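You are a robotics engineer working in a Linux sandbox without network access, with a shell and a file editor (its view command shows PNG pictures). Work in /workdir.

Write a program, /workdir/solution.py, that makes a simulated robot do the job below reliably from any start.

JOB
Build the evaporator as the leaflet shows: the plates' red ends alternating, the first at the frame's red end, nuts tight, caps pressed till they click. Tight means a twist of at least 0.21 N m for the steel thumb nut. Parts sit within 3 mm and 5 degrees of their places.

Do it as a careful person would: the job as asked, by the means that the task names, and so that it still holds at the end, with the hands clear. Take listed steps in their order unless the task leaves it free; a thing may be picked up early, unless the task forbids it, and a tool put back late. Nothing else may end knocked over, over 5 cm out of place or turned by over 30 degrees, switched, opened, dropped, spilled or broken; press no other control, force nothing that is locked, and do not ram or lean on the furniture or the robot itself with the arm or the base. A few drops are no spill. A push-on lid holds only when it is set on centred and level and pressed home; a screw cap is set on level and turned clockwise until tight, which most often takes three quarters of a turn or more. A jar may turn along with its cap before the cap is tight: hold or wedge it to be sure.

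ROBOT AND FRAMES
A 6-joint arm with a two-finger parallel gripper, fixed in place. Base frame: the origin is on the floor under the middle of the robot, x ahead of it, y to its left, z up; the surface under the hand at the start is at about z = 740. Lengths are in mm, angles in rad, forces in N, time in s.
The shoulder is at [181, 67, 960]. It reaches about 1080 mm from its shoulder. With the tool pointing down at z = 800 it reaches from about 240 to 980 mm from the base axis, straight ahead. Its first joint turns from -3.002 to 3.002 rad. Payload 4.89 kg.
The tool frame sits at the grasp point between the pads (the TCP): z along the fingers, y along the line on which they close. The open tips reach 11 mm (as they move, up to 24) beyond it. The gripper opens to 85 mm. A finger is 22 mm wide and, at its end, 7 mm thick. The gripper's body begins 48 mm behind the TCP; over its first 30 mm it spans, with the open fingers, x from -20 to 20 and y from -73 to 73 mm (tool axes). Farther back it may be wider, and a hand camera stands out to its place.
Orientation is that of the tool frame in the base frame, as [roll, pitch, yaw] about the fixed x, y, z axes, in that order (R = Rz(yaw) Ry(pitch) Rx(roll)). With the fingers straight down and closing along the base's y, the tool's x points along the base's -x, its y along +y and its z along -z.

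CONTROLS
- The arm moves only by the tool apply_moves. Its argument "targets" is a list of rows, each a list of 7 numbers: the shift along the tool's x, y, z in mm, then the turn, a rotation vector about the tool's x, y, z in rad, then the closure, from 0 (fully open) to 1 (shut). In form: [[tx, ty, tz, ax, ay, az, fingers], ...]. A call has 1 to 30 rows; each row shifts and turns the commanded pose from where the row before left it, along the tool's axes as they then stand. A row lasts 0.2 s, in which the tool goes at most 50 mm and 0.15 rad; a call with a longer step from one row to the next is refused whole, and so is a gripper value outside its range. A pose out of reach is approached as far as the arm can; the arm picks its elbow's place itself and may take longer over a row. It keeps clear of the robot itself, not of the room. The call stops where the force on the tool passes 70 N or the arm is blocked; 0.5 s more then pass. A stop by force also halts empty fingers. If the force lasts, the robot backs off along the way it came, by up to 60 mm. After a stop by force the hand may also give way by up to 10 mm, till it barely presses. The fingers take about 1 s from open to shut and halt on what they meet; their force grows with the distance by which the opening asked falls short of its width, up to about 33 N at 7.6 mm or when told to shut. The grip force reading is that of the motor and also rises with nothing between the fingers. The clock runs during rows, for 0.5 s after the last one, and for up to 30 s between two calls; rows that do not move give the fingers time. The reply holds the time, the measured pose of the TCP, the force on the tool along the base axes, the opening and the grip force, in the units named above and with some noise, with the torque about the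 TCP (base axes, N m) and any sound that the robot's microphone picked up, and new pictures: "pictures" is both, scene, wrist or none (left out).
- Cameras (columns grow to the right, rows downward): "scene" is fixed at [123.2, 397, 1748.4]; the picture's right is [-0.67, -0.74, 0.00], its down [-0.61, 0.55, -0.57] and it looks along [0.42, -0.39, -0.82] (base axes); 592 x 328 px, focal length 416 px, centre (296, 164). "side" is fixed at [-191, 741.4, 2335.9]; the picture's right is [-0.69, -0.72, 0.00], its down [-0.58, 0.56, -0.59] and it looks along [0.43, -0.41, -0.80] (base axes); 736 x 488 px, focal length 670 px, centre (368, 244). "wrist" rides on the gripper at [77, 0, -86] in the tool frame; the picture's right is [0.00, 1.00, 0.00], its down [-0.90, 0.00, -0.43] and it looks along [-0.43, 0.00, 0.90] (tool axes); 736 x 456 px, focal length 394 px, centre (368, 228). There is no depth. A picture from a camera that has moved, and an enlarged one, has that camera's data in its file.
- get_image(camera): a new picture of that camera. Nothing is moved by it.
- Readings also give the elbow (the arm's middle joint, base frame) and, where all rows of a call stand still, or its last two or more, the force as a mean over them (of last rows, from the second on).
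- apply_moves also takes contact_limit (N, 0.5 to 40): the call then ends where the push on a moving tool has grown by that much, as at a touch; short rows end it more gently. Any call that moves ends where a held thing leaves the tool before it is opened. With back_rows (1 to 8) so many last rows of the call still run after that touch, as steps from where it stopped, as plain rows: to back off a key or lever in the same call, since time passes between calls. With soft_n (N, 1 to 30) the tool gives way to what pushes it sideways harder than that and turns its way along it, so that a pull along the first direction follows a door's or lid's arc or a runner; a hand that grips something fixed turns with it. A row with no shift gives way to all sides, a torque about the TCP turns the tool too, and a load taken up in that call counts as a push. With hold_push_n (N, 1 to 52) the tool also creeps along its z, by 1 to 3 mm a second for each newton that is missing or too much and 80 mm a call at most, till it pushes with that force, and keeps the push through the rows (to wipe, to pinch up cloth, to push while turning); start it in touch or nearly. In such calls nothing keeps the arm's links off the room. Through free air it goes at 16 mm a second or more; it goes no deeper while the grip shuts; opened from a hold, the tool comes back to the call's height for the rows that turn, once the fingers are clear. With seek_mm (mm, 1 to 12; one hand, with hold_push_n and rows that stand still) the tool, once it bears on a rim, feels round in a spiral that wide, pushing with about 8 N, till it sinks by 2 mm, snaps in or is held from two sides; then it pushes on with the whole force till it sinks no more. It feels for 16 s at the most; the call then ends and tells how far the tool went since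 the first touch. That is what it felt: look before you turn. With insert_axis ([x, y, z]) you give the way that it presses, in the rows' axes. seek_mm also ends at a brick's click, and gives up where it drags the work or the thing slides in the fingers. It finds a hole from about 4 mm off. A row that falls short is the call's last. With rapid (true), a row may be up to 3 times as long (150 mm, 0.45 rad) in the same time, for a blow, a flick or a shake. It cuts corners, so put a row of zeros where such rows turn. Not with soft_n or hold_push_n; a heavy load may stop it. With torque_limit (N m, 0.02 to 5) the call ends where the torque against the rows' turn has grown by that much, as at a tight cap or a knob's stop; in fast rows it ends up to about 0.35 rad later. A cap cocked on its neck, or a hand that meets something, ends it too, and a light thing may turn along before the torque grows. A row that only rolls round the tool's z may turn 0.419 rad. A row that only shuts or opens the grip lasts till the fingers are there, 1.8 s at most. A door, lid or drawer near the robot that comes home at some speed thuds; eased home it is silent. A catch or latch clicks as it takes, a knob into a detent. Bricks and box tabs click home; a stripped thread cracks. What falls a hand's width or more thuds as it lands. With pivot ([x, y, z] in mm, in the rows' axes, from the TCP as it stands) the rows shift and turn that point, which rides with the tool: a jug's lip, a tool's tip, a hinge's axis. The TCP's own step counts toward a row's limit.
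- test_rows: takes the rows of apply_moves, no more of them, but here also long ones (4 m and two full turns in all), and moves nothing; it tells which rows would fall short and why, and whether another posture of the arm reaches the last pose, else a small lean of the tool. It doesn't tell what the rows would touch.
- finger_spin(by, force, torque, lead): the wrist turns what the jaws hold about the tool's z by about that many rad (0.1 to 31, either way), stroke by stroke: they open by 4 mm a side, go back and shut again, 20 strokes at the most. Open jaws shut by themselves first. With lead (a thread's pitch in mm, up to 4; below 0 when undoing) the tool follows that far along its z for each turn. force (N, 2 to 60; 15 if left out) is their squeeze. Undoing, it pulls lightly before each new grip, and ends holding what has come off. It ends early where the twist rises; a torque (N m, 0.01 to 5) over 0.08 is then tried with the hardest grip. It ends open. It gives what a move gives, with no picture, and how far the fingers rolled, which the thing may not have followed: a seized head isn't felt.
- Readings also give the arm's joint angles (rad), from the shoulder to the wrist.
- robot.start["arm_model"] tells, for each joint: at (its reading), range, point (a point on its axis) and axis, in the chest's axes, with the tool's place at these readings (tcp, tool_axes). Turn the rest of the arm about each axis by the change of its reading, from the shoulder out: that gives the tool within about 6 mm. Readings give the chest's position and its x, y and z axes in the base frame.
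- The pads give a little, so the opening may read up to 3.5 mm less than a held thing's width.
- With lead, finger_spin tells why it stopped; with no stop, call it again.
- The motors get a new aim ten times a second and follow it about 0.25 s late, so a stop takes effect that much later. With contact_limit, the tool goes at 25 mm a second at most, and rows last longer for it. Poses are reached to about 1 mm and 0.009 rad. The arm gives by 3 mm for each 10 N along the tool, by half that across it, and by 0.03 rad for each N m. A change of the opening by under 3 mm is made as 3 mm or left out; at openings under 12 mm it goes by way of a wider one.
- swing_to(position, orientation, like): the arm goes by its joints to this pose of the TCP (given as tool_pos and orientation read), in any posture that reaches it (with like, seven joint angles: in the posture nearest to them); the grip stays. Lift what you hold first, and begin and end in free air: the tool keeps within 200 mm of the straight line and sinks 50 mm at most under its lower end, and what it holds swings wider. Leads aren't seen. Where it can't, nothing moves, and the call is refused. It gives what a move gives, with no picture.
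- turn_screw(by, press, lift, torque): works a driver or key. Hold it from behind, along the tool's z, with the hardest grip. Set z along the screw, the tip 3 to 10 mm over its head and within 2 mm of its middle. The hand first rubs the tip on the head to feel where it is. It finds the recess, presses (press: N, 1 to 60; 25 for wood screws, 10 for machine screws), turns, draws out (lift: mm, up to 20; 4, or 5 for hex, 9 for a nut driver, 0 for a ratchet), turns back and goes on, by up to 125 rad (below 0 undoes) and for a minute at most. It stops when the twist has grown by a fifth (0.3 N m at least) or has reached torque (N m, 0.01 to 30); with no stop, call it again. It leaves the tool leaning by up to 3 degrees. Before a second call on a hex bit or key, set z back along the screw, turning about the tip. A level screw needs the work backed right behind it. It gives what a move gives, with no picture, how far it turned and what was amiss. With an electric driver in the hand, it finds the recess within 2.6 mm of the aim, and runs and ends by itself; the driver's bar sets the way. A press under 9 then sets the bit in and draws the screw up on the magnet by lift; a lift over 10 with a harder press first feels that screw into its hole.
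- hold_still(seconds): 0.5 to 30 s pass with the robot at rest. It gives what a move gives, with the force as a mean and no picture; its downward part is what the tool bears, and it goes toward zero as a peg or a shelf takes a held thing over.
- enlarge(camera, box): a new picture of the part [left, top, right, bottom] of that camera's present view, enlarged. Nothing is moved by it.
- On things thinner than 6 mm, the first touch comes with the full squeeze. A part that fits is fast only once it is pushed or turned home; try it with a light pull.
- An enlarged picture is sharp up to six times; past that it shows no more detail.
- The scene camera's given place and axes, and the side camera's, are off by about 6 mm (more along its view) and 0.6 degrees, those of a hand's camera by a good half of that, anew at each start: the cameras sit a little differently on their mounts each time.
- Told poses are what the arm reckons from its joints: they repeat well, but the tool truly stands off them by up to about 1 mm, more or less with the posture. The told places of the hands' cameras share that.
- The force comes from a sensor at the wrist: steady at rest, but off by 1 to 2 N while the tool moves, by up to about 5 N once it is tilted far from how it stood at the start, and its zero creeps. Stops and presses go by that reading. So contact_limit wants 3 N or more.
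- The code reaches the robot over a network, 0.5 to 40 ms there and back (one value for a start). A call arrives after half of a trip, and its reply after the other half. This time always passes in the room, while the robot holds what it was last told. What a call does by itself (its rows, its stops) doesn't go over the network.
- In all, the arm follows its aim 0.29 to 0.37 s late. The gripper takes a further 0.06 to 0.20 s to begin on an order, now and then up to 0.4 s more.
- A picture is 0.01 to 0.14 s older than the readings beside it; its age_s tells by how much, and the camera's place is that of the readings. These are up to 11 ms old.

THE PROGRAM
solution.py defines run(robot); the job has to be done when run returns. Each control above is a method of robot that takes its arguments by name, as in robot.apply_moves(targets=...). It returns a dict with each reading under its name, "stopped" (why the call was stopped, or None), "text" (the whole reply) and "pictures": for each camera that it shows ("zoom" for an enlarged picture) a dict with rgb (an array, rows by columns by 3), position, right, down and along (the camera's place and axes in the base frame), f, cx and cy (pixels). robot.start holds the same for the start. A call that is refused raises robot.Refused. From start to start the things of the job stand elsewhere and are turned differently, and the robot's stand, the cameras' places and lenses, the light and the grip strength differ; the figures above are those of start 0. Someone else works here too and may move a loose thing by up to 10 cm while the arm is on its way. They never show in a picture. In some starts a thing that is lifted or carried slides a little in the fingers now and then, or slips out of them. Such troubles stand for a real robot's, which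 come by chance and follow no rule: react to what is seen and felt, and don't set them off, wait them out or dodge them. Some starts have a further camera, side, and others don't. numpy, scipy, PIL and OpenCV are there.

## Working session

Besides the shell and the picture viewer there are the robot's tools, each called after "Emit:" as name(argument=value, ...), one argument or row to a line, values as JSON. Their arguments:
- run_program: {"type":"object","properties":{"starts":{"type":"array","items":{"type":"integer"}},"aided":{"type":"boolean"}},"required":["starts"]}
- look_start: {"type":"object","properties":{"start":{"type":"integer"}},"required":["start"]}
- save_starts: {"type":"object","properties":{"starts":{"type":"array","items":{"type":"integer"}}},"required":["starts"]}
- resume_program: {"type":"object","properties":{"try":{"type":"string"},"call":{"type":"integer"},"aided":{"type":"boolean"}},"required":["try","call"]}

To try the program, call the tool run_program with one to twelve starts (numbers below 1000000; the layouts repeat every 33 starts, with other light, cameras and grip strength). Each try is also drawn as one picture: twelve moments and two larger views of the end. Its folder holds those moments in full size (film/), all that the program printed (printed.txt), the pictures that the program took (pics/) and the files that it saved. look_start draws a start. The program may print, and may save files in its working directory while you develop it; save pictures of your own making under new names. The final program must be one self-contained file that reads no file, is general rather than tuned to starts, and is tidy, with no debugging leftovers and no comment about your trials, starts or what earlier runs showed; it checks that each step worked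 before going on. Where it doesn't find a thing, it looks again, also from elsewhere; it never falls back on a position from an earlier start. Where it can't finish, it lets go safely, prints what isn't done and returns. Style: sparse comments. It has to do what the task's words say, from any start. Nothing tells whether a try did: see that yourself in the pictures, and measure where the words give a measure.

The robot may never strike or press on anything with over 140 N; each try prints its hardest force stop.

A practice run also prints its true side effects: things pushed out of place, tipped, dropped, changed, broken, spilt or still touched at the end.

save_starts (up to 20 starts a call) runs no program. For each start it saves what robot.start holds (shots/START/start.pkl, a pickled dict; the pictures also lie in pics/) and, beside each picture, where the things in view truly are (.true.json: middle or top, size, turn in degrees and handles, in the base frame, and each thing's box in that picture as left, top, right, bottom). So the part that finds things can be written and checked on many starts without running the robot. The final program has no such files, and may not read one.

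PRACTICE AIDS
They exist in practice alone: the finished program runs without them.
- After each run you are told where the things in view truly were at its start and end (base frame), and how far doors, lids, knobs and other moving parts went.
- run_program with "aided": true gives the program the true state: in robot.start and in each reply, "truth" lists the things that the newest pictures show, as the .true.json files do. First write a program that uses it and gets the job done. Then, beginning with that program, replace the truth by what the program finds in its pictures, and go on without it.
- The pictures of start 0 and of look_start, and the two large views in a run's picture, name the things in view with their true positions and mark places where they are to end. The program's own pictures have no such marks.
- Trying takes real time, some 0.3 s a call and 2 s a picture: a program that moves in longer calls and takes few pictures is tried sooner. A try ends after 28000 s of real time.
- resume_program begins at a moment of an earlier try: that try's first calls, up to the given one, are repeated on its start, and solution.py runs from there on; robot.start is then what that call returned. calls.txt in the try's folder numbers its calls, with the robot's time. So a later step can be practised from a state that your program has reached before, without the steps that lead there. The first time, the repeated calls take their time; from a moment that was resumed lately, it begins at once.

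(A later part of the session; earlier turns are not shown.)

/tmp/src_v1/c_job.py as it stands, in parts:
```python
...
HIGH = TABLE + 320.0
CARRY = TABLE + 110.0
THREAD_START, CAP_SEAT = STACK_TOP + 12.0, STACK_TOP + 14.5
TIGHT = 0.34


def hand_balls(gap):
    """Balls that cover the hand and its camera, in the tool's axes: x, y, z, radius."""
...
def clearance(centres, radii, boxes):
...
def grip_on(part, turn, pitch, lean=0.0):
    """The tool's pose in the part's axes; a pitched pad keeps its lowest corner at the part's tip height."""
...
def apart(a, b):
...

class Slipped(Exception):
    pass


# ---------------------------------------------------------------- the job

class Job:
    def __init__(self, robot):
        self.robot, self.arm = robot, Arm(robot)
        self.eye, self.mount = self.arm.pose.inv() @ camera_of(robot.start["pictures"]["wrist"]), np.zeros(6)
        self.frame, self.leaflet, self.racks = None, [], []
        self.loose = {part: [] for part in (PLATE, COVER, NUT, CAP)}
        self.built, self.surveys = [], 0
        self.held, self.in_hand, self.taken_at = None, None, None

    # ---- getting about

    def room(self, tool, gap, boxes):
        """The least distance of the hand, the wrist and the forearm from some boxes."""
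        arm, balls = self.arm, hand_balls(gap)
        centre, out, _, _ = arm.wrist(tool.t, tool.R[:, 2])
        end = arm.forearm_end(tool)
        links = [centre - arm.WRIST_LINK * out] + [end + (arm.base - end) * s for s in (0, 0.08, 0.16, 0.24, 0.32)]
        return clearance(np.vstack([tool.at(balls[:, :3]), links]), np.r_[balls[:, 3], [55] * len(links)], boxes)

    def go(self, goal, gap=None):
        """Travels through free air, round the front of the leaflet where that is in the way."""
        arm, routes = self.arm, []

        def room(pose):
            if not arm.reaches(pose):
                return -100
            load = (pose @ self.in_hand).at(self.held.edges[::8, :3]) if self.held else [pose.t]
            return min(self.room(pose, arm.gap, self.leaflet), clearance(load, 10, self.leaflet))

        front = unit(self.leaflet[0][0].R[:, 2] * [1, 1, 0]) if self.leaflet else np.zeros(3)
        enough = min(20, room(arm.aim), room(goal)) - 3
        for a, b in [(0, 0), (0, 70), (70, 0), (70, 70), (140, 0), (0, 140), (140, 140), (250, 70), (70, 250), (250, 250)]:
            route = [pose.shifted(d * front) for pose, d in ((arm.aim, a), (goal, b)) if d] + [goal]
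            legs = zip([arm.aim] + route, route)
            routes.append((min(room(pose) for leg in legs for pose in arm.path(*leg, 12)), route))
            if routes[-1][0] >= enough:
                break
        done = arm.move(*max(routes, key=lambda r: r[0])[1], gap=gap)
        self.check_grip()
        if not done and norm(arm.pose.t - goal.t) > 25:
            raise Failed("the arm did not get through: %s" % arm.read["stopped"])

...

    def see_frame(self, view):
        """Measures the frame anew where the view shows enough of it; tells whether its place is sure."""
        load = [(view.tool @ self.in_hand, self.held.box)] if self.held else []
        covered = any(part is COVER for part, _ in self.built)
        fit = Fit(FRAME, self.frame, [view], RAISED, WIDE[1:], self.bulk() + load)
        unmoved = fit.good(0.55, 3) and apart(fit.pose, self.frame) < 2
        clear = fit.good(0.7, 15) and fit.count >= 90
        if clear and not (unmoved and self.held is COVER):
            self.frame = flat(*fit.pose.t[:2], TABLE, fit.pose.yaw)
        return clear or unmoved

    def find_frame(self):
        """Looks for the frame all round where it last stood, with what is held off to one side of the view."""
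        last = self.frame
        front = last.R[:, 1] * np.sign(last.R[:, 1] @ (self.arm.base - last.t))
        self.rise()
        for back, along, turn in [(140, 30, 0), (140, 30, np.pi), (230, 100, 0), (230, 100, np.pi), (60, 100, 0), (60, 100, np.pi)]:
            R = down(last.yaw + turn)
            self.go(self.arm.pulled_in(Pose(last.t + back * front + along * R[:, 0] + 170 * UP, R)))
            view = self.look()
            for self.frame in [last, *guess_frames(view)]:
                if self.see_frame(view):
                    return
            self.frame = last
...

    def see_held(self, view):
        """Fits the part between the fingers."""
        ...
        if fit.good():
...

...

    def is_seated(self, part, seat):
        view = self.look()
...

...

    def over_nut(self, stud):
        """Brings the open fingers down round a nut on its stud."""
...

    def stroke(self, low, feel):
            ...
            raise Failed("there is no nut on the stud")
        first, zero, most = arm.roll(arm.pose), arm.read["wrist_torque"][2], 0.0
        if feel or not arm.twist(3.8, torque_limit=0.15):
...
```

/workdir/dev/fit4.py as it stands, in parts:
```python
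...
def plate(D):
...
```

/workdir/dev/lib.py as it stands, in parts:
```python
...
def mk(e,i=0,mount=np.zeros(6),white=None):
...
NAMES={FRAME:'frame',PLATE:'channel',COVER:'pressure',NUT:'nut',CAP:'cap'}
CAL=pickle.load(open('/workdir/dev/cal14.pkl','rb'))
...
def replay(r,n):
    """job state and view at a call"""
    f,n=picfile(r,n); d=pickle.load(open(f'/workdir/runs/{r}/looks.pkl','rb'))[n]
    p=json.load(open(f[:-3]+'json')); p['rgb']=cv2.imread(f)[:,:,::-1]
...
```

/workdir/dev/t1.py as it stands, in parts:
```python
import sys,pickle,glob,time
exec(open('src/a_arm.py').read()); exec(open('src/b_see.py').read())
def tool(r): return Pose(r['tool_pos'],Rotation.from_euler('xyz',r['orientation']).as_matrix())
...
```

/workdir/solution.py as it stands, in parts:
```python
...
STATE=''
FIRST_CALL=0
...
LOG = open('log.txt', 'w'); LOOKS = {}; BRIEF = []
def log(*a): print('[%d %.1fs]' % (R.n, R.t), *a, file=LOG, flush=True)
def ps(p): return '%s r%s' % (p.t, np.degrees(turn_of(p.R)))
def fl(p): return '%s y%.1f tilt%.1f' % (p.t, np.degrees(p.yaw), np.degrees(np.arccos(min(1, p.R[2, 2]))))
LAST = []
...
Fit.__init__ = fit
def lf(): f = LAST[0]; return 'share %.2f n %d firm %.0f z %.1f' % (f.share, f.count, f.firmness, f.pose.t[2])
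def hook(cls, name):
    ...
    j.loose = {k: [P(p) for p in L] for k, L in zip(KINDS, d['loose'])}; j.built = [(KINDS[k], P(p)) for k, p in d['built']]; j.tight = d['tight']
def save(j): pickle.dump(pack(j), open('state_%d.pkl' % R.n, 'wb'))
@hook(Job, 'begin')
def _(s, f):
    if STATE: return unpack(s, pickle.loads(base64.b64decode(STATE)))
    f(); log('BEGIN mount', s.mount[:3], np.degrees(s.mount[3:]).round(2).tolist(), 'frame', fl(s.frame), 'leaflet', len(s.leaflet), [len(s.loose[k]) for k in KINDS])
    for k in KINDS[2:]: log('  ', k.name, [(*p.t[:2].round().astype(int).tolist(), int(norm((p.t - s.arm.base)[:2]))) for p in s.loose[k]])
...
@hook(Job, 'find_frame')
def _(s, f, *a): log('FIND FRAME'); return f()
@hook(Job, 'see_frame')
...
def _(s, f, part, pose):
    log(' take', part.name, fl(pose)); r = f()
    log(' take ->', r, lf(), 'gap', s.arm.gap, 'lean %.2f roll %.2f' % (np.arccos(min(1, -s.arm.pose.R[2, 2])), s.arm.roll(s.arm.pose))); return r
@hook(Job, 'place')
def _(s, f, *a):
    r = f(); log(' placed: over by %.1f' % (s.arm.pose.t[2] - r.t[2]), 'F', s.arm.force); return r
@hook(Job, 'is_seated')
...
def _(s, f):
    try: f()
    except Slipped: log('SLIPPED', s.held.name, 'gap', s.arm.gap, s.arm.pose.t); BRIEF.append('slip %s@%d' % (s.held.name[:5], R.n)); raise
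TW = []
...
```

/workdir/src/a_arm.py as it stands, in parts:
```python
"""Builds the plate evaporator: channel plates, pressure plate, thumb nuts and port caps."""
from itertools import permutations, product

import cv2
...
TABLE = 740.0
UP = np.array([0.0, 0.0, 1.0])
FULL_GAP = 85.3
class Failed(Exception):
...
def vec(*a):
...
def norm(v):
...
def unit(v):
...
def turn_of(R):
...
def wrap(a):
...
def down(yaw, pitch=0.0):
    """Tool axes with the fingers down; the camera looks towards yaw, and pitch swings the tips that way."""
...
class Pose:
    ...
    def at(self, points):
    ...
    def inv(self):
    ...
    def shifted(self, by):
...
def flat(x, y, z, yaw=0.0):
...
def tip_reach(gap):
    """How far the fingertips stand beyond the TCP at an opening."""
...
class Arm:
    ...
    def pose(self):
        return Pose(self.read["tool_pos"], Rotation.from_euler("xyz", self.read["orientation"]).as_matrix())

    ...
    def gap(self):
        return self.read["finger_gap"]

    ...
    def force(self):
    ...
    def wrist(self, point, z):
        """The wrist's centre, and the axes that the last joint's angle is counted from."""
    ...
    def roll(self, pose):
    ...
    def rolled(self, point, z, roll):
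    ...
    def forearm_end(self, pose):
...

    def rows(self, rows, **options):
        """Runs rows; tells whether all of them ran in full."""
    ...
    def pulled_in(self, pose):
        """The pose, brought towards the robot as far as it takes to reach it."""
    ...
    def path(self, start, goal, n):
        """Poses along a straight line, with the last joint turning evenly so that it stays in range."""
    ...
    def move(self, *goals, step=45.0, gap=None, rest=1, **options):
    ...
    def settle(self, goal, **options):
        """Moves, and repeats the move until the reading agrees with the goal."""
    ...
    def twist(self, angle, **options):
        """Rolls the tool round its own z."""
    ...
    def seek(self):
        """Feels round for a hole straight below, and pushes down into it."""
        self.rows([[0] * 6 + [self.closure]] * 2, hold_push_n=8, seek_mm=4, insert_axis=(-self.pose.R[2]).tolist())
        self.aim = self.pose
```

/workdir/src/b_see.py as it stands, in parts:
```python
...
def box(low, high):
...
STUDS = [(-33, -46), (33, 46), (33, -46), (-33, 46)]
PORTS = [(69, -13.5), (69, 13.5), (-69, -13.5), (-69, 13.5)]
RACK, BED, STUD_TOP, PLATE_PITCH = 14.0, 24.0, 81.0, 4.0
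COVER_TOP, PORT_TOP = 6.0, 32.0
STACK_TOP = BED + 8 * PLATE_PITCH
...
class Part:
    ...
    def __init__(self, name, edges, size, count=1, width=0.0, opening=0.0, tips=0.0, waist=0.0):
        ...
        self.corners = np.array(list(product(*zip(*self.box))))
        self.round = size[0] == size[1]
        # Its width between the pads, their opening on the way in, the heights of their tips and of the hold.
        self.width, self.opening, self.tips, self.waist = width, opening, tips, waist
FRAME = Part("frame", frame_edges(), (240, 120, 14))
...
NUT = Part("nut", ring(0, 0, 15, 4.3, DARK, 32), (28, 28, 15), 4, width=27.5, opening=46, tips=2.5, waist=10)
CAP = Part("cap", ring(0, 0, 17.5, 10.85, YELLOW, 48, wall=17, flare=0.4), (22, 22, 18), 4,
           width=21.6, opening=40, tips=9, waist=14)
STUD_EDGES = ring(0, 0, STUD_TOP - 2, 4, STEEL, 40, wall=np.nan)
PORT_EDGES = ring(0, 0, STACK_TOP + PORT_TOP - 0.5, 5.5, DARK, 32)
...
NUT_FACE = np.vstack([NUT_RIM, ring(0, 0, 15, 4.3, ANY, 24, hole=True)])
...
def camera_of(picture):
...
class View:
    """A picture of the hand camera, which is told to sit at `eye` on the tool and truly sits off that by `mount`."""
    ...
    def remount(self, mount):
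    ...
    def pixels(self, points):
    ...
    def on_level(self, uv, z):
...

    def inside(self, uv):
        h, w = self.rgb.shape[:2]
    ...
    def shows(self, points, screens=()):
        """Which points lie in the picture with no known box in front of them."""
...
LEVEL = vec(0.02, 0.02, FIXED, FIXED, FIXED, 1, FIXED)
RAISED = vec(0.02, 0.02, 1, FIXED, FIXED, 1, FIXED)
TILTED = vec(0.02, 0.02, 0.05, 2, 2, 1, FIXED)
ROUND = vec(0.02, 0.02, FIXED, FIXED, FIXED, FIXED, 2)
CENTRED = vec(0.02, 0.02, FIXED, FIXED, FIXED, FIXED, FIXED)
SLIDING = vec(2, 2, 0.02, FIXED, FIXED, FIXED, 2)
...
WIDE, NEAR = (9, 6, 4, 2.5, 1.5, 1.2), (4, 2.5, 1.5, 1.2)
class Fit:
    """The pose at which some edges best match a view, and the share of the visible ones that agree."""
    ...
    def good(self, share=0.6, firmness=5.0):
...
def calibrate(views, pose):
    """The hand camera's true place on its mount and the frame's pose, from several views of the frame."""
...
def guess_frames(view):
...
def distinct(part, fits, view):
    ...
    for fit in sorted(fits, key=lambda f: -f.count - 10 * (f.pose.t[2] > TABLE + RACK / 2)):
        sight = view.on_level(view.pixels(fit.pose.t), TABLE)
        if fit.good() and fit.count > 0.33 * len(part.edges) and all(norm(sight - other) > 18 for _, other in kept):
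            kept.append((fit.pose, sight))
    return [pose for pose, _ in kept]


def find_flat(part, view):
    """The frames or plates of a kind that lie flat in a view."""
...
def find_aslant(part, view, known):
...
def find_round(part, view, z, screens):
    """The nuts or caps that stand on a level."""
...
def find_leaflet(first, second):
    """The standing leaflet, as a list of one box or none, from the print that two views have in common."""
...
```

View /workdir/m1.png

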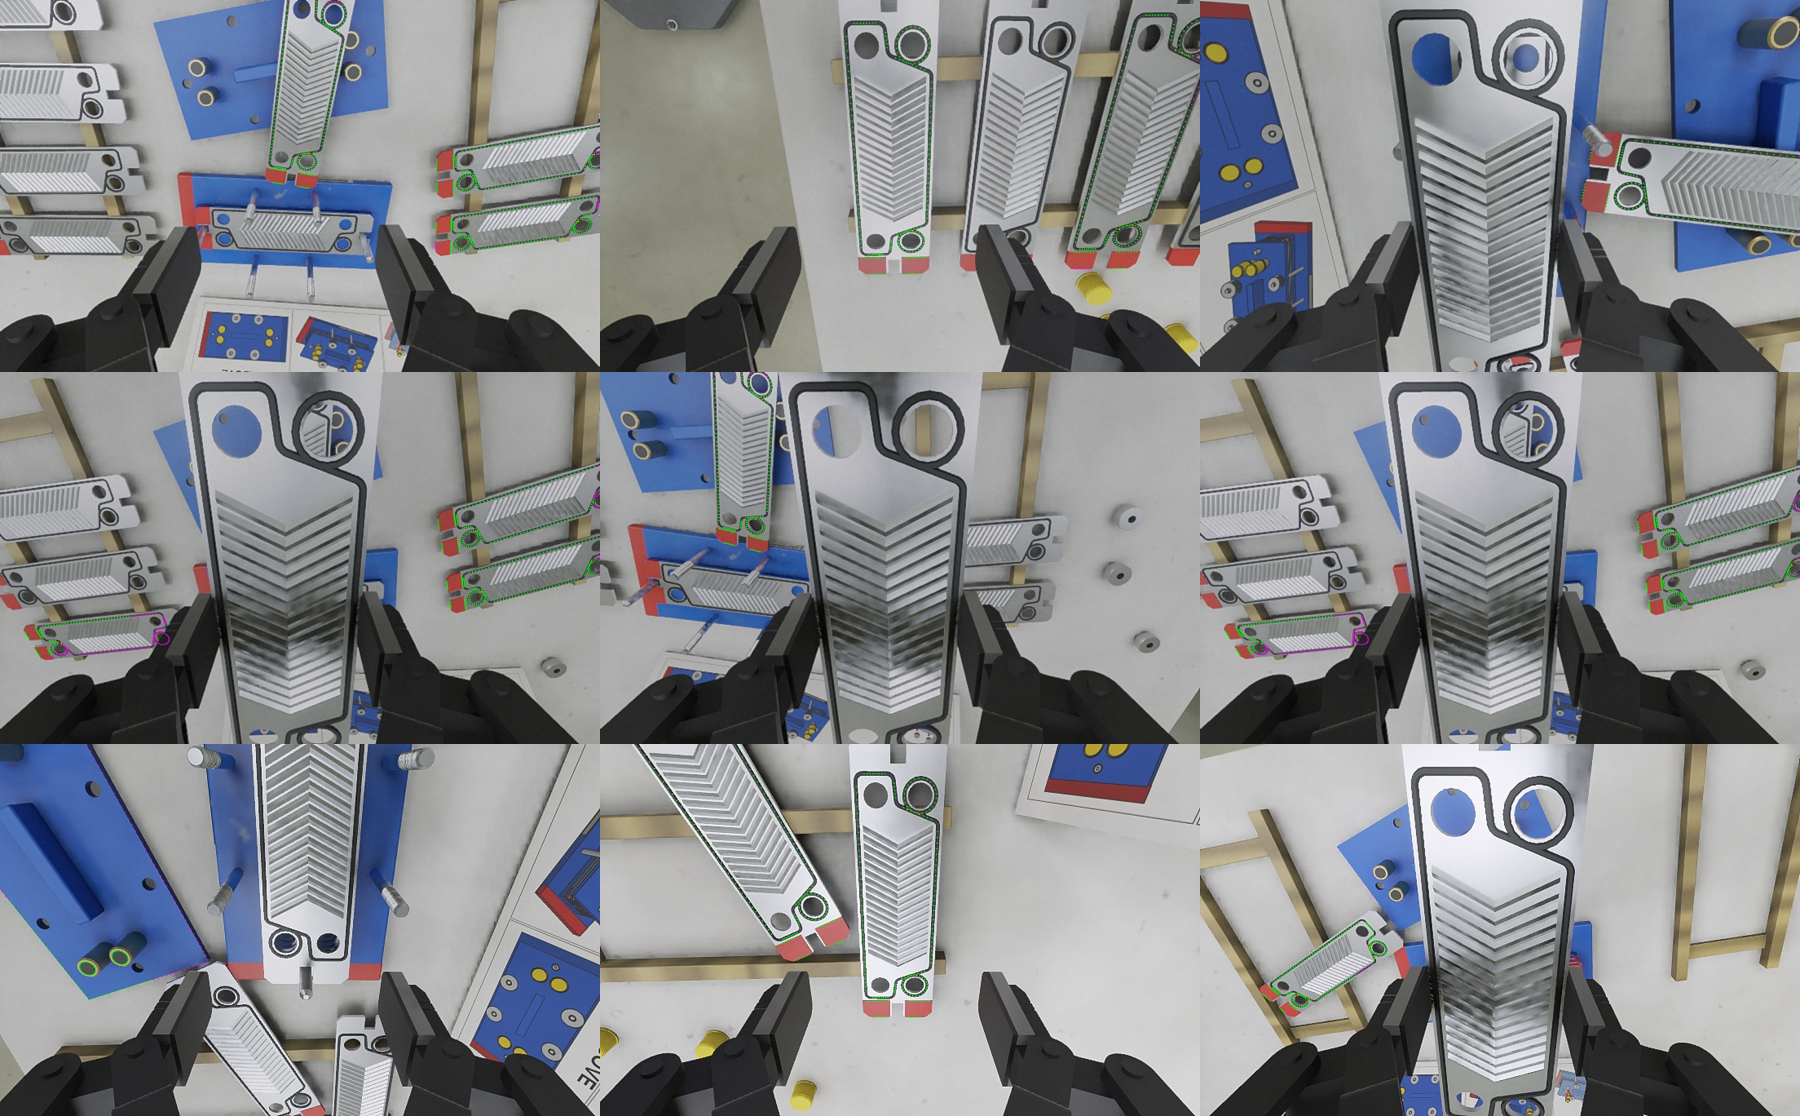

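```bash
cd /workdir && python - <<'E'
s=open('src/b_see.py').read()
s=s.replace('''    def inside(self, uv):''','''    def in_line(self, a, b, within):
        """Whether two points lie on much the same line of sight."""
        return norm(np.subtract(*self.on_level(self.pixels([a, b]), TABLE))) < within

    def inside(self, uv):''')
s=s.replace('''        sight = view.on_level(view.pixels(fit.pose.t), TABLE)
        if fit.good() and fit.count > 0.33 * len(part.edges) and all(norm(sight - other) > 18 for _, other in kept):
            kept.append((fit.pose, sight))
    return [pose for pose, _ in kept]
''','''        if fit.good() and fit.count > 0.33 * len(part.edges) and not any(view.in_line(fit.pose.t, p.t, 18) for p in kept):
            kept.append(fit.pose)
    return kept
''')
s=s.replace('''        self.round = size[0] == size[1]
''','''        self.round, self.span = size[0] == size[1], max(20.0, 0.6 * size[1])
''')
open('src/b_see.py','w').write(s)

s=open('src/c_job.py').read()
head=s[:s.index('class Slipped')].replace("TIGHT = 0.34\n","TIGHT, HOLDING = 0.34, 0.28\nSWING = 1.9\n")
body='''class Slipped(Exception):
    pass


# ---------------------------------------------------------------- the job

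class Job:
    def __init__(self, robot):
        self.robot, self.arm = robot, Arm(robot)
        self.eye, self.mount = self.arm.pose.inv() @ camera_of(robot.start["pictures"]["wrist"]), np.zeros(6)
        self.frame, self.leaflet, self.racks = None, [], []
        self.loose = {part: [] for part in (PLATE, COVER, NUT, CAP)}
        self.built, self.surveys = [], 0
        self.held, self.in_hand, self.taken_at, self.lost_at = None, None, None, None

    def fitted(self, part):
        return [seat for kind, seat in self.built if kind is part]

    # ---- getting about

    def room(self, tool, gap, boxes):
        """The least distance of the hand, the wrist and the forearm from some boxes."""
        arm, balls = self.arm, hand_balls(gap)
        centre, out, _, _ = arm.wrist(tool.t, tool.R[:, 2])
        end = arm.forearm_end(tool)
        links = [centre - arm.WRIST_LINK * out] + [end + (arm.base - end) * s for s in (0, 0.08, 0.16, 0.24, 0.32)]
        return clearance(np.vstack([tool.at(balls[:, :3]), links]), np.r_[balls[:, 3], [55] * len(links)], boxes)

    def go(self, goal, gap=None):
        """Travels through free air, round the front of the leaflet where that is in the way."""
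        arm, routes = self.arm, []

        def room(pose):
            if not arm.reaches(pose):
                return -100
            load = (pose @ self.in_hand).at(self.held.edges[::8, :3]) if self.held else [pose.t]
            return min(self.room(pose, arm.gap, self.leaflet), clearance(load, 10, self.leaflet))

        goal = arm.pulled_in(goal)
        front = unit(self.leaflet[0][0].R[:, 2] * [1, 1, 0]) if self.leaflet else np.zeros(3)
        enough = min(20, room(arm.aim), room(goal)) - 3
        for a, b in [(0, 0), (0, 70), (70, 0), (70, 70), (140, 0), (0, 140), (140, 140), (250, 70), (70, 250), (250, 250)]:
            route = [pose.shifted(d * front) for pose, d in ((arm.aim, a), (goal, b)) if d] + [goal]
            legs = zip([arm.aim] + route, route)
            routes.append((min(room(pose) for leg in legs for pose in arm.path(*leg, 12)), route))
            if routes[-1][0] >= enough:
                break
        done = arm.move(*max(routes, key=lambda r: r[0])[1], gap=gap)
        self.check_grip()
        if not done and norm(arm.pose.t - goal.t) > 25:
            raise Failed("the arm did not get through: %s" % arm.read["stopped"])

    def raised(self, tool):
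        """The tool's pose lifted until the fingertips and what they hold are over the studs."""
        lowest = tool.at([0, 0, tip_reach(self.held.width if self.held else 0)])[2]
        if self.held:
            lowest = min(lowest, (tool @ self.in_hand).at(self.held.corners)[:, 2].min())
        return tool.shifted(max(0.0, CARRY - lowest) * UP)

    def rise(self):
        start = self.arm.aim
        top = self.raised(start)
        if self.arm.reaches(top):
            self.arm.move(top, step=25)
        else:
            self.arm.move(start.shifted(30 * UP), self.arm.pulled_in(top), step=25)
        self.check_grip()

    def check_grip(self):
        if self.held and not -4.5 < self.arm.gap - self.held.width < 2.5:
            raise Slipped

    # ---- looking

    def look(self):
        picture = self.robot.get_image(camera="wrist")["pictures"]["wrist"]
        return View(picture, self.eye, self.mount, self.arm.gap, self.leaflet)

    def look_from(self, radius, bearing, z=HIGH, turn=0.0, pitch=0.0):
        spot = self.arm.base + radius * vec(np.cos(bearing), np.sin(bearing), 0)
        self.go(Pose([*spot[:2], z], down(bearing + turn, pitch)), FULL_GAP)
        return self.look()

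    def look_round(self, point, z):
        """Views of a point from three sides, each from a place well clear of the leaflet."""
        radius, bearing = norm((point - self.arm.base)[:2]), self.arm.bearing(point)
        for back, aside, turn in ((60, 0, 0), (20, -50, 1.57), (20, 50, -1.57)):
            yield self.look_from(max(radius - back, 380), bearing + aside / radius, z, turn)

    def survey(self, middle):
        """Views of the table on both sides of a bearing; each survey looks from other places."""
        spots = [[(460, -0.6), (460, 0), (460, 0.6), (700, 0.6), (700, 0.2), (700, -0.2), (700, -0.6)],
                 [(540, -0.3), (400, 0), (540, 0.3), (540, 0.9), (800, 0.75), (800, 0.4), (620, 0), (800, -0.4),
                  (800, -0.75), (540, -0.9)],
                 [(620, a) for a in np.arange(-1.4, 1.5, 0.4)] + [(380, a) for a in (1.1, 0.4, -0.4, -1.1)]]
        self.surveys += 1
        self.go(Pose([*self.arm.aim.t[:2], HIGH], down(self.arm.bearing(self.arm.aim.t))))
        for radius, turn in spots[(self.surveys - 1) % len(spots)]:
            yield self.look_from(radius, middle + turn)

    def begin(self):
        """Finds the frame and the leaflet, calibrates the hand camera on the frame, and lists the loose parts."""
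        arm, scene = self.arm, self.robot.start["pictures"]["scene"]
        eye, along = vec(*scene["position"]), vec(*scene["along"])
        middle = arm.bearing(eye + along * (TABLE - eye[2]) / along[2])
        for _ in range(4):
            views = list(self.survey(middle))
            frames = [(norm(pose.t - view.camera.t), pose) for view in views for pose in find_flat(FRAME, view)]
            if not frames:
                continue
            seen = min(frames, key=lambda f: f[0])[1]
            radius, middle = norm((seen.t - arm.base)[:2]), arm.bearing(seen.t)
            pair = [self.look_from(radius - 60, middle + a, HIGH - 20, -2 * a, 0.45) for a in (-0.11, 0.11)]
            self.leaflet = find_leaflet(*pair)
            close = [self.look_from(radius - back, middle, TABLE + z, turn) for back, z, turn in
                     [(110, 220, 0), (40, 190, 1.57), (0, 120, 1.57), (0, 120, 0), (0, 120, -1.57), (40, 190, -1.57)]]
            seen = (find_flat(FRAME, close[0]) + [seen])[0]
            mount, frame = calibrate(close, flat(*seen.t[:2], TABLE, seen.yaw))
            if all(Fit(FRAME.edges, frame, view, LEVEL).good(0.5) for view in close):
                break
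        else:
            raise Failed("the frame was not found")
        self.mount, self.frame = mount, frame
        for view in views + pair:
            view.remount(mount)
        self.leaflet = find_leaflet(*pair)
        for view in views:
            view.screens += self.leaflet
        for part in self.loose:
            for view in views + close[:1]:
                self.notice(part, view)
        self.racks = [(flat(*pose.t[:2], TABLE, pose.yaw), box((-65, -46, 0), (65, 46, RACK))) for pose in self.loose[PLATE]]

    def notice(self, part, view, fallen=False):
        """Brings the list of loose parts of a kind up to date, also with fallen ones; gives those that the view shows."""
        if part.round:
            screens = [(self.frame, box((-122, -62, 0), (122, 62, STUD_TOP + 10)))]
            if part is NUT:
                screens += [(pose, box(p.box[0] - [3, 3, RACK], p.box[1] + [3, 3, 28 if p is COVER else 3]))
                            for p in (PLATE, COVER) for pose in self.loose[p]]
            seen = find_round(part, view, TABLE, screens)
            for pose in find_round(part, view, TABLE + STACK_TOP + COVER_TOP, []) if fallen else []:
                place = self.frame.inv().at(pose.t)[:2]
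                if (np.abs(place) < (105, 57)).all() and min(norm(place - post) for post in STUDS + PORTS) > 15:
                    seen.append(pose)
        else:
            known = [self.frame @ seat for seat in self.fitted(part)] if part is PLATE else []
            seen = find_flat(part, view)
            seen += find_aslant(part, view, seen + known) if fallen else []
            seen = [pose for pose in seen if not any(
                view.in_line(pose.t, other.t, 12) and abs(wrap(pose.yaw - other.yaw)) < 0.1 for other in known)]
        for pose in seen:
            self.forget(part, pose)
        self.loose[part] += seen
        return seen

    def forget(self, part, pose):
        self.loose[part] = [other for other in self.loose[part] if apart(other, pose) > part.span]

    def search(self, part):
        """Looks about until all parts of a kind are accounted for: round the hand first, then all over the table."""
        middle = self.arm.bearing(self.frame.t)
        views = chain(self.look_round(self.arm.aim.t, TABLE + 250), *(self.survey(middle) for _ in range(3)))
        while len(self.loose[part]) + len(self.fitted(part)) < part.count:
            view = next(views, None)
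            if view is None:
                raise Failed("a %s is nowhere to be seen" % part.name)
            self.notice(part, view, True)

    def bulk(self):
        """Boxes round what has been built so far."""
        def post(x, y, half, top):
            return self.frame, box((x - half, y - half, 0), (x + half, y + half, top))

        boxes = [(self.frame, box((-100, -28, 0), (100, 28, BED + PLATE_PITCH * len(self.fitted(PLATE)))))]
        if self.fitted(COVER):
            boxes += [(self.frame, box((-102, -54, STACK_TOP), (102, 54, STACK_TOP + COVER_TOP - 2))),
                      (self.frame, box((-40, -6, 0), (40, 6, STACK_TOP + 23)))]
            boxes += [post(x, y, 8, STACK_TOP + PORT_TOP - 2.5) for x, y in PORTS]
        return boxes + [post(*seat.t[:2], part.width / 2, seat.t[2] + part.height) for part, seat in self.built if part.round]

    def see_frame(self, view, guessed=False):
        """Measures the frame anew, by the pressure plate once that hides it; tells whether its place is sure."""
        load = [(view.tool @ self.in_hand, self.held.box)] if self.held else []
        part, z = (COVER, STACK_TOP) if self.fitted(COVER) else (FRAME, 0)
        fit = Fit(part.edges, self.frame.shifted(z * UP), view, RAISED, WIDE[1:], self.bulk() + load)
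        unmoved = not guessed and fit.good(0.55, 3) and apart(fit.pose, self.frame) < (2.5 if z else 2)
        clear = fit.good(0.7, 15) and fit.count >= (70 if z else 90)
        if clear and not (unmoved and COVER in (part, self.held)):
            self.frame = flat(*fit.pose.t[:2], TABLE, fit.pose.yaw)
        return clear or unmoved

    def find_frame(self):
        """Looks for the frame all round where it last stood, with what is held off to one side of the view."""
        last = self.frame
        front = last.R[:, 1] * np.sign(last.R[:, 1] @ (self.arm.base - last.t))
        self.rise()
        for (back, along), turn in product([(140, 30), (230, 100), (60, 100)], (0, np.pi)):
            R = down(last.yaw + turn)
            self.go(Pose(last.t + back * front + along * R[:, 0] + 170 * UP, R))
            view = self.look()
            for self.frame in [last, *guess_frames(view)]:
                if self.see_frame(view, self.frame is not last):
                    return
            self.frame = last
        raise Failed("the frame is no longer to be seen")

    def see_held(self, view, lifted=True):
        """Fits the part between the fingers; a round one that has been lifted can only have slid down."""
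        part = self.held
        hold = TILTED if not part.round else SLIDING if lifted else ROUND
        for reaches in NEAR, (14,) + WIDE:
            fit = Fit(NUT_FACE if part is NUT else part.edges, view.tool @ self.in_hand, view, hold, reaches)
            if fit.good():
                self.in_hand = view.tool.inv() @ fit.pose
                return True
        return False

    # ---- picking up

    def choose_grip(self, part, pose):
        """The most upright grip that the arm reaches with room for the fingers, or None."""
        others = [(p, kind.box) for kind, poses in self.loose.items() for p in poses if 8 < apart(p, pose) < 250]
        boxes = self.leaflet + others + self.bulk() + self.studs() + [(self.frame, FRAME.box)]
        if part.round:
            boxes += [rack for rack in self.racks if apart(rack[0], pose) < 250]
            levels = [[grip_on(part, turn, pitch) for turn in np.arange(0, 6.28, 0.131)]
                      for pitch in (0, 0.1, -0.1, 0.2, -0.2, -0.3, -0.4, -0.5, -0.6, -0.7, -0.8, -0.9)]
        else:
            levels = [[grip_on(part, turn, 0, s * lean) for turn in (0, np.pi) for s in (-1, 1)]
                      for lean in (0, 0.03, 0.06, 0.1, 0.14)]
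        best = (-12.0, None)
        for grips in levels:
            for grip in grips:
                tool = pose @ grip
                if self.arm.reaches(tool) and self.arm.reaches(tool.shifted(32 * UP)):
                    room = min(self.room(tool.shifted(up * UP), part.opening, boxes) for up in (0, 40))
                    best = max(best, (min(room, 7) - 0.3 * abs(self.arm.roll(tool)), grip), key=lambda b: b[0])
            if best[0] > 2:
                break
        return best[1]

    def studs(self):
        return [(self.frame, box((x - 4, y - 4, 0), (x + 4, y + 4, STUD_TOP))) for x, y in STUDS]

    def fetch(self, part):
        """Picks up a part: one that lies on others or has just been lost comes first, else the nearest."""
        def order(pose):
            near = self.arm.base if self.lost_at is None else self.lost_at
            return norm(pose.t - near) - 20 * max(0, pose.at(part.corners)[:, 2].max() - TABLE - RACK - 8)

        for _ in range(10):
            self.search(part)
            for pose in sorted(self.loose[part], key=order):
                grip = self.choose_grip(part, pose)
                if grip:
                    if self.take(part, pose, grip):
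                        return
                    break
            else:
                self.loose[part] = []
        raise Failed("no %s could be picked up" % part.name)

    def take(self, part, pose, grip):
        """One try at picking up the part that was seen at a pose."""
        arm, hold = self.arm, ROUND if part.round else TILTED
        self.forget(part, pose)
        self.go(self.raised(pose @ grip), part.opening)
        view = self.look()
        seen = self.notice(part, view, self.lost_at is not None)
        fits = [Fit(part.edges, p, view, hold) for p in seen + [pose] if apart(p, pose) < part.span]
        fits = [fit for fit in fits if fit.good(0.75)]
        grip = fits and self.choose_grip(part, fits[0].pose)
        if not grip:
            return False
        pose = fits[0].pose
        for kind in self.loose:
            if kind.round and kind is not part:
                self.notice(kind, view)
        self.forget(part, pose)
        self.go(self.raised(pose @ grip))
        for up, options in ((32, {}), (0, dict(step=4, contact_limit=6))):
            arrived = arm.settle((pose @ grip).shifted(up * UP), **options)
            fit = Fit(part.edges, pose, self.look(), hold)
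            if not arrived or not fit.good() or apart(fit.pose, pose) > (6 if up else 2.5):
                self.rise()
                return False
            pose = fit.pose
        arm.grip(0)
        self.held, self.in_hand, self.taken_at = part, arm.pose.inv() @ pose, arm.aim
        self.check_grip()
        self.see_held(self.look(), lifted=False)
        self.rise()
        return True

    def let_go(self):
        self.held = None
        self.arm.grip(self.arm.gap + 12)
        self.rise()

    # ---- putting in place

    def choose_turn(self, seat):
        """The seat, turned as far as the held part allows to where the hand has most room."""
        part = self.held
        turns = np.arange(0, 6.28, np.pi / 18) if part.round else [0, np.pi] if part is COVER else [0]
        boxes = self.leaflet + [(pose, (low, high)) for pose, (low, high) in self.bulk() + self.studs()
                                if norm((low + high)[:2] / 2 - seat.t[:2]) > 5 or high[0] - low[0] > 40]

        def worth(turned):
            tool = self.frame @ turned @ self.in_hand.inv()
            room = self.room(tool, part.width + 12, boxes) if self.arm.reaches(tool.shifted(60 * UP)) else -100
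            return min(room, 8) - 0.5 * abs(self.arm.roll(tool))

        return max((seat @ flat(0, 0, 0, turn) for turn in turns), key=worth)

    def aim_at(self, seat):
        """The tool's pose that seats the held part, from one view of both; None if the frame is not where it was."""
        part, turned = self.held, self.choose_turn(seat)
        tool = self.raised(self.frame @ turned @ self.in_hand.inv())
        if part.round:
            tool = tool.shifted(-50 * unit(tool.R[:, 0] * [1, 1, 0]))
        elif part is COVER:
            tool = tool.shifted(135 * self.frame.R[:, 1] * np.sign(self.frame.R[:, 1] @ (self.arm.base - tool.t)))
        self.go(tool)
        view = self.look()
        self.see_held(view)
        sure = self.see_frame(view)
        target = self.frame @ turned
        if part.round:
            post = self.frame @ flat(*seat.t[:2], 0)
            fit = Fit(STUD_EDGES if part is NUT else PORT_EDGES, post, view, CENTRED)
            if fit.good(0.7) and apart(fit.pose, post) < 3:
                target, sure = target.shifted(fit.pose.t - post.t), True
        return target @ self.in_hand.inv() if sure else None

    def place(self, seat, entry, slack):
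        """Lowers the held part from the height `entry` until it rests within `slack` of its seat in the frame."""
        arm, part = self.arm, self.held
        for _ in range(6):
            tool = self.aim_at(seat)
            if tool is None:
                self.find_frame()
                continue
            self.go(self.raised(tool))
            arm.settle(tool.shifted((entry + 5 - seat.t[2]) * UP), step=10)
            self.check_grip()
            sinks = arm.move(tool.shifted(-2 * UP), step=4, contact_limit=5)
            sinks = sinks and arm.move(tool.shifted(-9 * UP), step=1.5, contact_limit=4)
            self.check_grip()
            if arm.pose.t[2] - tool.t[2] > slack and part is not PLATE:
                arm.seek()
                self.check_grip()
            if not sinks and arm.pose.t[2] - tool.t[2] <= slack:
                return
            self.rise()
        raise Failed("the %s does not go onto its place" % part.name)

    def is_seated(self, part, seat):
        """Looks whether a part sits in its place, from other sides too if the first view does not show it there."""
        edges = NUT_FACE if part is NUT else part.edges
        for view in chain([self.look()], self.look_round(self.frame.at(seat.t), TABLE + 190)):
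            self.see_frame(view)
            fit = Fit(edges, self.frame @ seat, view, ROUND if part.round else TILTED)
            off = (self.frame @ seat).inv() @ fit.pose
            if fit.good() and norm(off.t[:2]) < 2.8 and abs(off.t[2]) < 3 and norm(turn_of(off.R)) < 0.05:
                return True
        return False

    def mount_part(self, part, seat, entry, slack):
        """Fetches a part and puts it in its seat; one that is lost on the way or sits amiss is fetched again."""
        for _ in range(8):
            try:
                self.fetch(part)
                self.place(seat, entry, slack)
                if part is CAP:
                    self.arm.move(self.arm.aim.shifted(-12 * UP), step=1, contact_limit=17)
                felt_home = part is NUT
            except Slipped:
                felt_home = False
            self.let_go()
            self.lost_at = self.arm.aim.t
            self.built.append((part, seat))
            if felt_home or apart(self.arm.aim, self.frame @ seat) < 60 and self.is_seated(part, seat):
                self.lost_at = None
                return
            self.built.pop()
        raise Failed("the %s could not be put in its place" % part.name)

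    # ---- the nuts

    def over_nut(self, stud, top):
        """Brings the open fingers down round a nut on its stud, with the nut's face at about the height `top`."""
        arm = self.arm
        for _ in range(3):
            tool = arm.rolled(self.frame.at([*stud, 135]), -UP, -SWING)
            self.go(tool.shifted(-50 * tool.R[:, 0]), NUT.width + 11)
            view = self.look()
            sure = self.see_frame(view)
            nut = self.frame @ flat(*stud, top - NUT.height)
            fit = Fit(NUT_FACE, nut, view, ROUND)
            if fit.good() and apart(fit.pose, nut) < 3:
                nut = fit.pose
            elif not sure:
                self.find_frame()
                continue
            low = arm.rolled(vec(*nut.t[:2], TABLE + STACK_TOP + COVER_TOP + 3.5 + tip_reach(NUT.width)), -UP, -SWING)
            arm.move(self.raised(low), low.shifted(24 * UP))
            if arm.move(low, step=5, contact_limit=7):
                return low
            self.rise()
        raise Failed("the fingers do not get round a nut")

    def stroke(self, low, snug):
        """Grips the nut, turns it until it is tight or the wrist's swing ends, and lets go.
        Gives the twist that the nut stood at once, and the most that it stood."""
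        arm = self.arm
        arm.settle(low)
        arm.grip(0)
        if abs(arm.gap - NUT.width) > 4.5:
            raise Failed("there is no nut on a stud")
        zero, at_once, most = arm.read["wrist_torque"][2], 0.0, 0.0
        if snug or not arm.twist(2 * SWING, torque_limit=0.15):
            while most < TIGHT and arm.roll(arm.pose) < SWING:
                arm.twist(0.16)
                most = max(most, arm.read["wrist_torque"][2] - zero)
                at_once = most if arm.roll(arm.pose) < 0.7 - SWING else at_once
        arm.grip(NUT.width + 11)
        return at_once, most

    def add_nut(self, stud):
        """Sets a nut on a stud and runs it down nearly to the pressure plate."""
        self.mount_part(NUT, flat(*stud, THREAD_START), STUD_TOP, 7)
        low = self.over_nut(stud, THREAD_START + NUT.height)
        for n in range(7):
            if n:
                self.arm.twist(-2 * SWING)
            if self.stroke(low, False)[1] > 0:
                break
        self.rise()

    def tighten(self):
        """Goes round the nuts crosswise until none of them gives any more."""
        most = dict.fromkeys(STUDS, 0.0)
        for _ in range(14):
            holding = 0
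            for stud in STUDS:
                low = self.over_nut(stud, STACK_TOP + COVER_TOP + NUT.height)
                at_once, most[stud] = self.stroke(low, most[stud] > 0.15)
                holding += at_once >= HOLDING
                self.rise()
            if holding == len(STUDS):
                return
        raise Failed("the nuts do not come tight")

    # ---- the caps

    def add_cap(self, port):
        """Presses a cap onto a port; if that gives no click, the shut fingertips press it again."""
        arm = self.arm
        arm.sounds.clear()
        self.mount_part(CAP, flat(*port, CAP_SEAT), STACK_TOP + PORT_TOP, 5)
        if not arm.clicked():
            top = arm.rolled(self.frame.at([*port, CAP_SEAT + CAP.height + tip_reach(0)]), -UP, 0)
            self.go(self.raised(top), 0)
            arm.grip(0)
            arm.move(top.shifted(8 * UP), step=10)
            arm.move(top.shifted(-12 * UP), step=1, contact_limit=26)
            high = arm.pose.t[2] - top.t[2]
            self.rise()
            if not arm.clicked() and abs(high) > 2:
                raise Failed("a cap does not click home")

    # ---- the whole

    def steps(self):
        plates = [flat(0, 0, BED + k * PLATE_PITCH, k * np.pi) for k in range(PLATE.count)]
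        return ([("finding the parts", self.begin)]
                + [("plate %d" % k, partial(self.mount_part, PLATE, seat, STUD_TOP, 6)) for k, seat in enumerate(plates, 1)]
                + [("the pressure plate", partial(self.mount_part, COVER, flat(0, 0, STACK_TOP), STUD_TOP, 4))]
                + [("nut %d" % k, partial(self.add_nut, stud)) for k, stud in enumerate(STUDS, 1)]
                + [("tightening the nuts", self.tighten)]
                + [("cap %d" % k, partial(self.add_cap, port)) for k, port in enumerate(PORTS, 1)])

    def stand_clear(self):
        """Puts back what is still held, and lifts the open hand away."""
        if self.held:
            with suppress(Failed, Slipped):
                self.rise()
                self.go(self.raised(self.taken_at))
                self.arm.move(self.taken_at, step=5, contact_limit=5)
        self.let_go()
        self.arm.move(self.arm.pulled_in(self.arm.aim.shifted(50 * UP)))


def run(robot):
    job = Job(robot)
    steps = job.steps()
    try:
        while steps:
            steps[0][1]()
            steps.pop(0)
        print("The evaporator is built.")
    except (Failed, robot.Refused) as reason:
        print("Stopped: %s. Not done: %s." % (reason, ", ".join(name for name, _ in steps)))
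    job.stand_clear()
'''
open('src/c_job.py','w').write(head+body)
s=open('src/a_arm.py').read()
s=s.replace("from itertools import permutations, product\n","from contextlib import suppress\nfrom functools import partial\nfrom itertools import chain, permutations, product\n")
s=s.replace('''    def rows(self, rows''','''    def clicked(self):
        return any(word in sound for sound in self.sounds for word in ("click", "snap"))

    def rows(self, rows''')
open('src/a_arm.py','w').write(s)
E
cat > dev/trace.py <<'E'


import pickle, base64, traceback
np.set_printoptions(precision=1, suppress=True, linewidth=220, legacy='1.25')
KINDS = [PLATE, COVER, NUT, CAP]
class TooLong(Exception): pass
class Counted:
    def __init__(s, robot): s.r, s.n, s.start, s.Refused, s.t = robot, FIRST_CALL, robot.start, robot.Refused, 0
    def __getattr__(s, k):
        f = getattr(s.r, k)
        def g(**kw):
            s.n += 1
            if s.n > 1500: raise TooLong
            r = f(**kw); s.t = r.get('time_s', s.t)
            extra = {a: b for a, b in r.items() if 'sound' in a or 'hear' in a or a.startswith('out of') or 'seek' in a}
            if r.get('stopped') or extra:
                log('   !', {a: b for a, b in kw.items() if a not in ('targets', 'insert_axis')}, r.get('tool_pos'), 'F', r.get('force'), 'gap', r.get('finger_gap'), (r.get('stopped') or '')[:60], extra)
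            return r
        return g
LOG = open('log.txt', 'w'); LOOKS = {}; BRIEF = []
def log(*a): print('[%d %.1fs]' % (R.n, R.t), *a, file=LOG, flush=True)
def ps(p): return '%s r%s' % (p.t, np.degrees(turn_of(p.R)))
def fl(p): return '%s y%.1f tilt%.1f' % (p.t, np.degrees(p.yaw), np.degrees(np.arccos(min(1, p.R[2, 2]))))
LAST = []
_fit = Fit.__init__
def fit(s, e, p, *a, **k):
    _fit(s, e, p, *a, **k); s.first = p; LAST[:] = [s]
Fit.__init__ = fit
def lf(): f = LAST[0]; return 'share %.2f n %d firm %.0f z %.1f' % (f.share, f.count, f.firmness, f.pose.t[2])
def lo(): f = LAST[0]; return lf() + ' off %s' % (f.pose.t - f.first.t).round(2).tolist()
def hook(cls, name):
    def deco(f):
        old = getattr(cls, name)
        setattr(cls, name, lambda s, *a, **k: f(s, lambda: old(s, *a, **k), *a, **k))
    return deco
def pack(j):
    P = lambda p: (p.t, p.R)
    return dict(base=j.arm.base, eye=P(j.eye), mount=j.mount, frame=P(j.frame or j.eye), leaflet=[(P(p), b) for p, b in j.leaflet], racks=[(P(p), b) for p, b in j.racks],
                loose=[[P(p) for p in j.loose[k]] for k in KINDS], built=[(KINDS.index(k), P(p)) for k, p in j.built], step=getattr(j, 'step', 0))
def unpack(j, d):
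    P = lambda p: Pose(*p); j.eye = P(d['eye'])
    j.mount, j.frame, j.leaflet, j.racks = d['mount'], P(d['frame']), [(P(p), b) for p, b in d['leaflet']], [(P(p), b) for p, b in d['racks']]
    j.loose = {k: [P(p) for p in L] for k, L in zip(KINDS, d['loose'])}; j.built = [(KINDS[k], P(p)) for k, p in d['built']]
    j.surveys = 1
    return d.get('step') or len(j.built) + 1
@hook(Job, 'steps')
def _(s, f):
    def wrapped(i, name, g):
        def h():
            s.step = i; pickle.dump(pack(s), open('state_%d.pkl' % R.n, 'wb')); log('STEP', name); g()
        return name, h
    first = unpack(s, pickle.loads(base64.b64decode(STATE))) if STATE else 0
    return [wrapped(i, *x) for i, x in enumerate(f())][first:LAST_STEP]
LAST_STEP = None
@hook(Job, 'begin')
def _(s, f):
    f(); log('BEGIN mount', s.mount[:3], np.degrees(s.mount[3:]).round(2).tolist(), 'frame', fl(s.frame), 'leaflet', len(s.leaflet), [len(s.loose[k]) for k in KINDS])
    for k in KINDS[2:]: log('  ', k.name, [(*p.t[:2].round().astype(int).tolist(), int(norm((p.t - s.arm.base)[:2]))) for p in s.loose[k]])
@hook(Job, 'search')
def _(s, f, part):
    n = R.n
    try: f()
    finally:
        if R.n > n: log('SEARCHED', part.name, R.n - n, [fl(p) for p in s.loose[part]]); BRIEF.append('search %s@%d+%d' % (part.name[:5], n, R.n - n))
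@hook(Job, 'find_frame')
def _(s, f, *a): log('FIND FRAME'); BRIEF.append('findframe@%d' % R.n); return f()
@hook(Job, 'see_frame')
def _(s, f, *a):
    old = s.frame; r = f(); d = old.inv() @ s.frame
    log('   frame', r, lo(), 'moved', d.t[:2].round(2).tolist(), round(np.degrees(d.yaw), 2)); return r
@hook(Job, 'see_held')
def _(s, f, *a, **k):
    old = s.in_hand; r = f(); d = old.inv() @ s.in_hand
    log('   held', r, lf(), 'moved', d.t.round(2).tolist(), np.degrees(turn_of(d.R)), 'gap', s.arm.gap); return r
@hook(Job, 'take')
def _(s, f, part, pose, grip):
    log(' take', part.name, fl(pose)); r = f()
    if not r: BRIEF.append('miss %s@%d' % (part.name[:5], R.n))
    log(' take ->', r, lf(), 'gap', s.arm.gap, 'lean %.2f roll %.2f' % (np.arccos(min(1, -s.arm.pose.R[2, 2])), s.arm.roll(s.arm.pose))); return r
@hook(Job, 'aim_at')
def _(s, f, *a):
    s.tool = r = f(); s.aims += 1
    if s.held.round: log('   post', lo())
    return r
@hook(Job, 'place')
def _(s, f, *a):
    s.aims = 0; f(); log(' placed: over by', s.arm.pose.t - s.tool.t, 'F', s.arm.force)
    if s.aims > 1: BRIEF.append('aims%d@%d' % (s.aims, R.n))
@hook(Arm, 'seek')
def _(s, f): BRIEF.append('seek@%d' % R.n); f()
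@hook(Job, 'is_seated')
def _(s, f, part, seat):
    n = R.n; r = f(); log(' seated', r, lf(), ps((s.frame @ seat).inv() @ LAST[0].pose))
    if R.n > n + 1: BRIEF.append('seated %s@%d' % (r, R.n))
    return r
@hook(Job, 'over_nut')
def _(s, f, *a):
    r = f(); log('   over', a[0], lo()); return r
@hook(Job, 'check_grip')
def _(s, f):
    try: f()
    except Slipped: log('SLIPPED', s.held.name, 'gap', s.arm.gap, s.arm.pose.t); BRIEF.append('slip %s@%d' % (s.held.name[:5], R.n)); raise
TW = []; FS = []
@hook(Arm, 'twist')
def _(s, f, a, **k):
    r = f()
    if a > 0: TW.append(round(s.read['wrist_torque'][2], 2)); FS.append(norm(s.force[:2]))
    return r
@hook(Job, 'stroke')
def _(s, f, *a):
    TW.clear(); FS.clear(); r = f(); log('   stroke', np.round(r, 2).tolist(), 'to %.2f' % s.arm.roll(s.arm.pose), TW, 'F %.1f' % max(FS)); return r
@hook(Job, 'add_cap')
def _(s, f, *a):
    try: f()
    finally: log(' sounds', s.arm.sounds)
@hook(Job, 'look')
def _(s, f):
    v = f(); LOOKS[R.n] = dict(pack(s), gap=s.arm.gap, held=s.held and (KINDS.index(s.held), s.in_hand.t, s.in_hand.R)); return v
_run = run
def run(robot):
    global R
    R = Counted(robot)
    if STATE: R.start = dict(R.start, pictures=dict(wrist=dict(position=[0, 0, 0], right=[1, 0, 0], down=[0, 1, 0], along=[0, 0, 1]), scene=None))
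    try: _run(R)
    except Exception: log(traceback.format_exc()); print(traceback.format_exc()[-300:])
    log('END'); print(R.n, *BRIEF); pickle.dump(LOOKS, open('looks.pkl', 'wb'))
E
python mk.py && cat > dev/n4.py <<'E'
from lib import *
for f in sorted(CAL):
    d=pickle.load(open(f,'rb')); V=[mk(d[f's{i}'],0,CAL[f]) for i in range(7)]
    j=Job.__new__(Job); j.loose={k:[] for k in KINDS}; j.built=[]
    fr=[(norm(p.t-v.camera.t),p) for v in V for p in find_flat(FRAME,v)]; p=min(fr,key=lambda f:f[0])[1]; j.frame=flat(*p.t[:2],TABLE,p.yaw)
    lf=find_leaflet(*[mk(d[f'l{i}'],0,CAL[f]) for i in (0,1)])
    for v in V: v.screens+=lf
    for k in KINDS:
        for v in V: j.notice(k,v)
    out=[]
    for k in KINDS:
        T=[vec(*x['centre']) for x in d['truth'] if NAMES[k] in x['name']]
        out.append((len(j.loose[k]),round(max(min([norm((p.t-t)[:2]) for p in j.loose[k]]+[999]) for t in T),1)))
    F=[vec(*x['centre']) for x in d['truth'] if 'frame' in x['name']][0]
    print(f,len(fr),(p.t-F)[:2],out)
E
python dev/n4.py
```

```text
1297 lines
runs/014_start1/data.pkl 3 [0.46 0.14] [(8, 1.9), (1, 2.9), (4, 2.8), (4, 0.8)]
runs/014_start11/data.pkl 2 [0.17 0.19] [(8, 1.1), (1, 0.3), (4, 1.5), (4, 0.9)]
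runs/014_start12/data.pkl 3 [-1.38 -0.24] [(8, 1.7), (1, 0.9), (4, 1.9), (4, 1.2)]
runs/014_start16/data.pkl 4 [ 0.35 -0.29] [(8, 1.8), (1, 1.7), (4, 1.8), (4, 1.0)]
runs/014_start19/data.pkl 4 [-1.04  2.57] [(8, 2.1), (1, 5.1), (4, 2.7), (4, 2.8)]
runs/014_start2/data.pkl 3 [-0.6   0.58] [(8, 0.5), (1, 0.2), (4, 0.6), (4, 1.0)]
runs/014_start20/data.pkl 3 [ 0.33 -0.46] [(8, 1.0), (1, 0.3), (4, 1.0), (4, 0.4)]
runs/014_start26/data.pkl 3 [-0.99  0.18] [(8, 1.1), (1, 0.7), (4, 0.7), (4, 0.8)]
runs/014_start3/data.pkl 3 [-0.54 -1.14] [(8, 0.9), (1, 0.6), (4, 1.1), (4, 0.6)]
runs/014_start32/data.pkl 3 [-0.51 -0.9 ] [(8, 1.5), (1, 1.7), (4, 2.0), (4, 1.6)]
runs/014_start4/data.pkl 3 [ 0.01 -1.22] [(8, 2.1), (1, 1.0), (4, 2.1), (4, 0.8)]
runs/014_start9/data.pkl 3 [-0.34  0.39] [(8, 1.4), (1, 1.1), (4, 0.7), (4, 1.9)]
```

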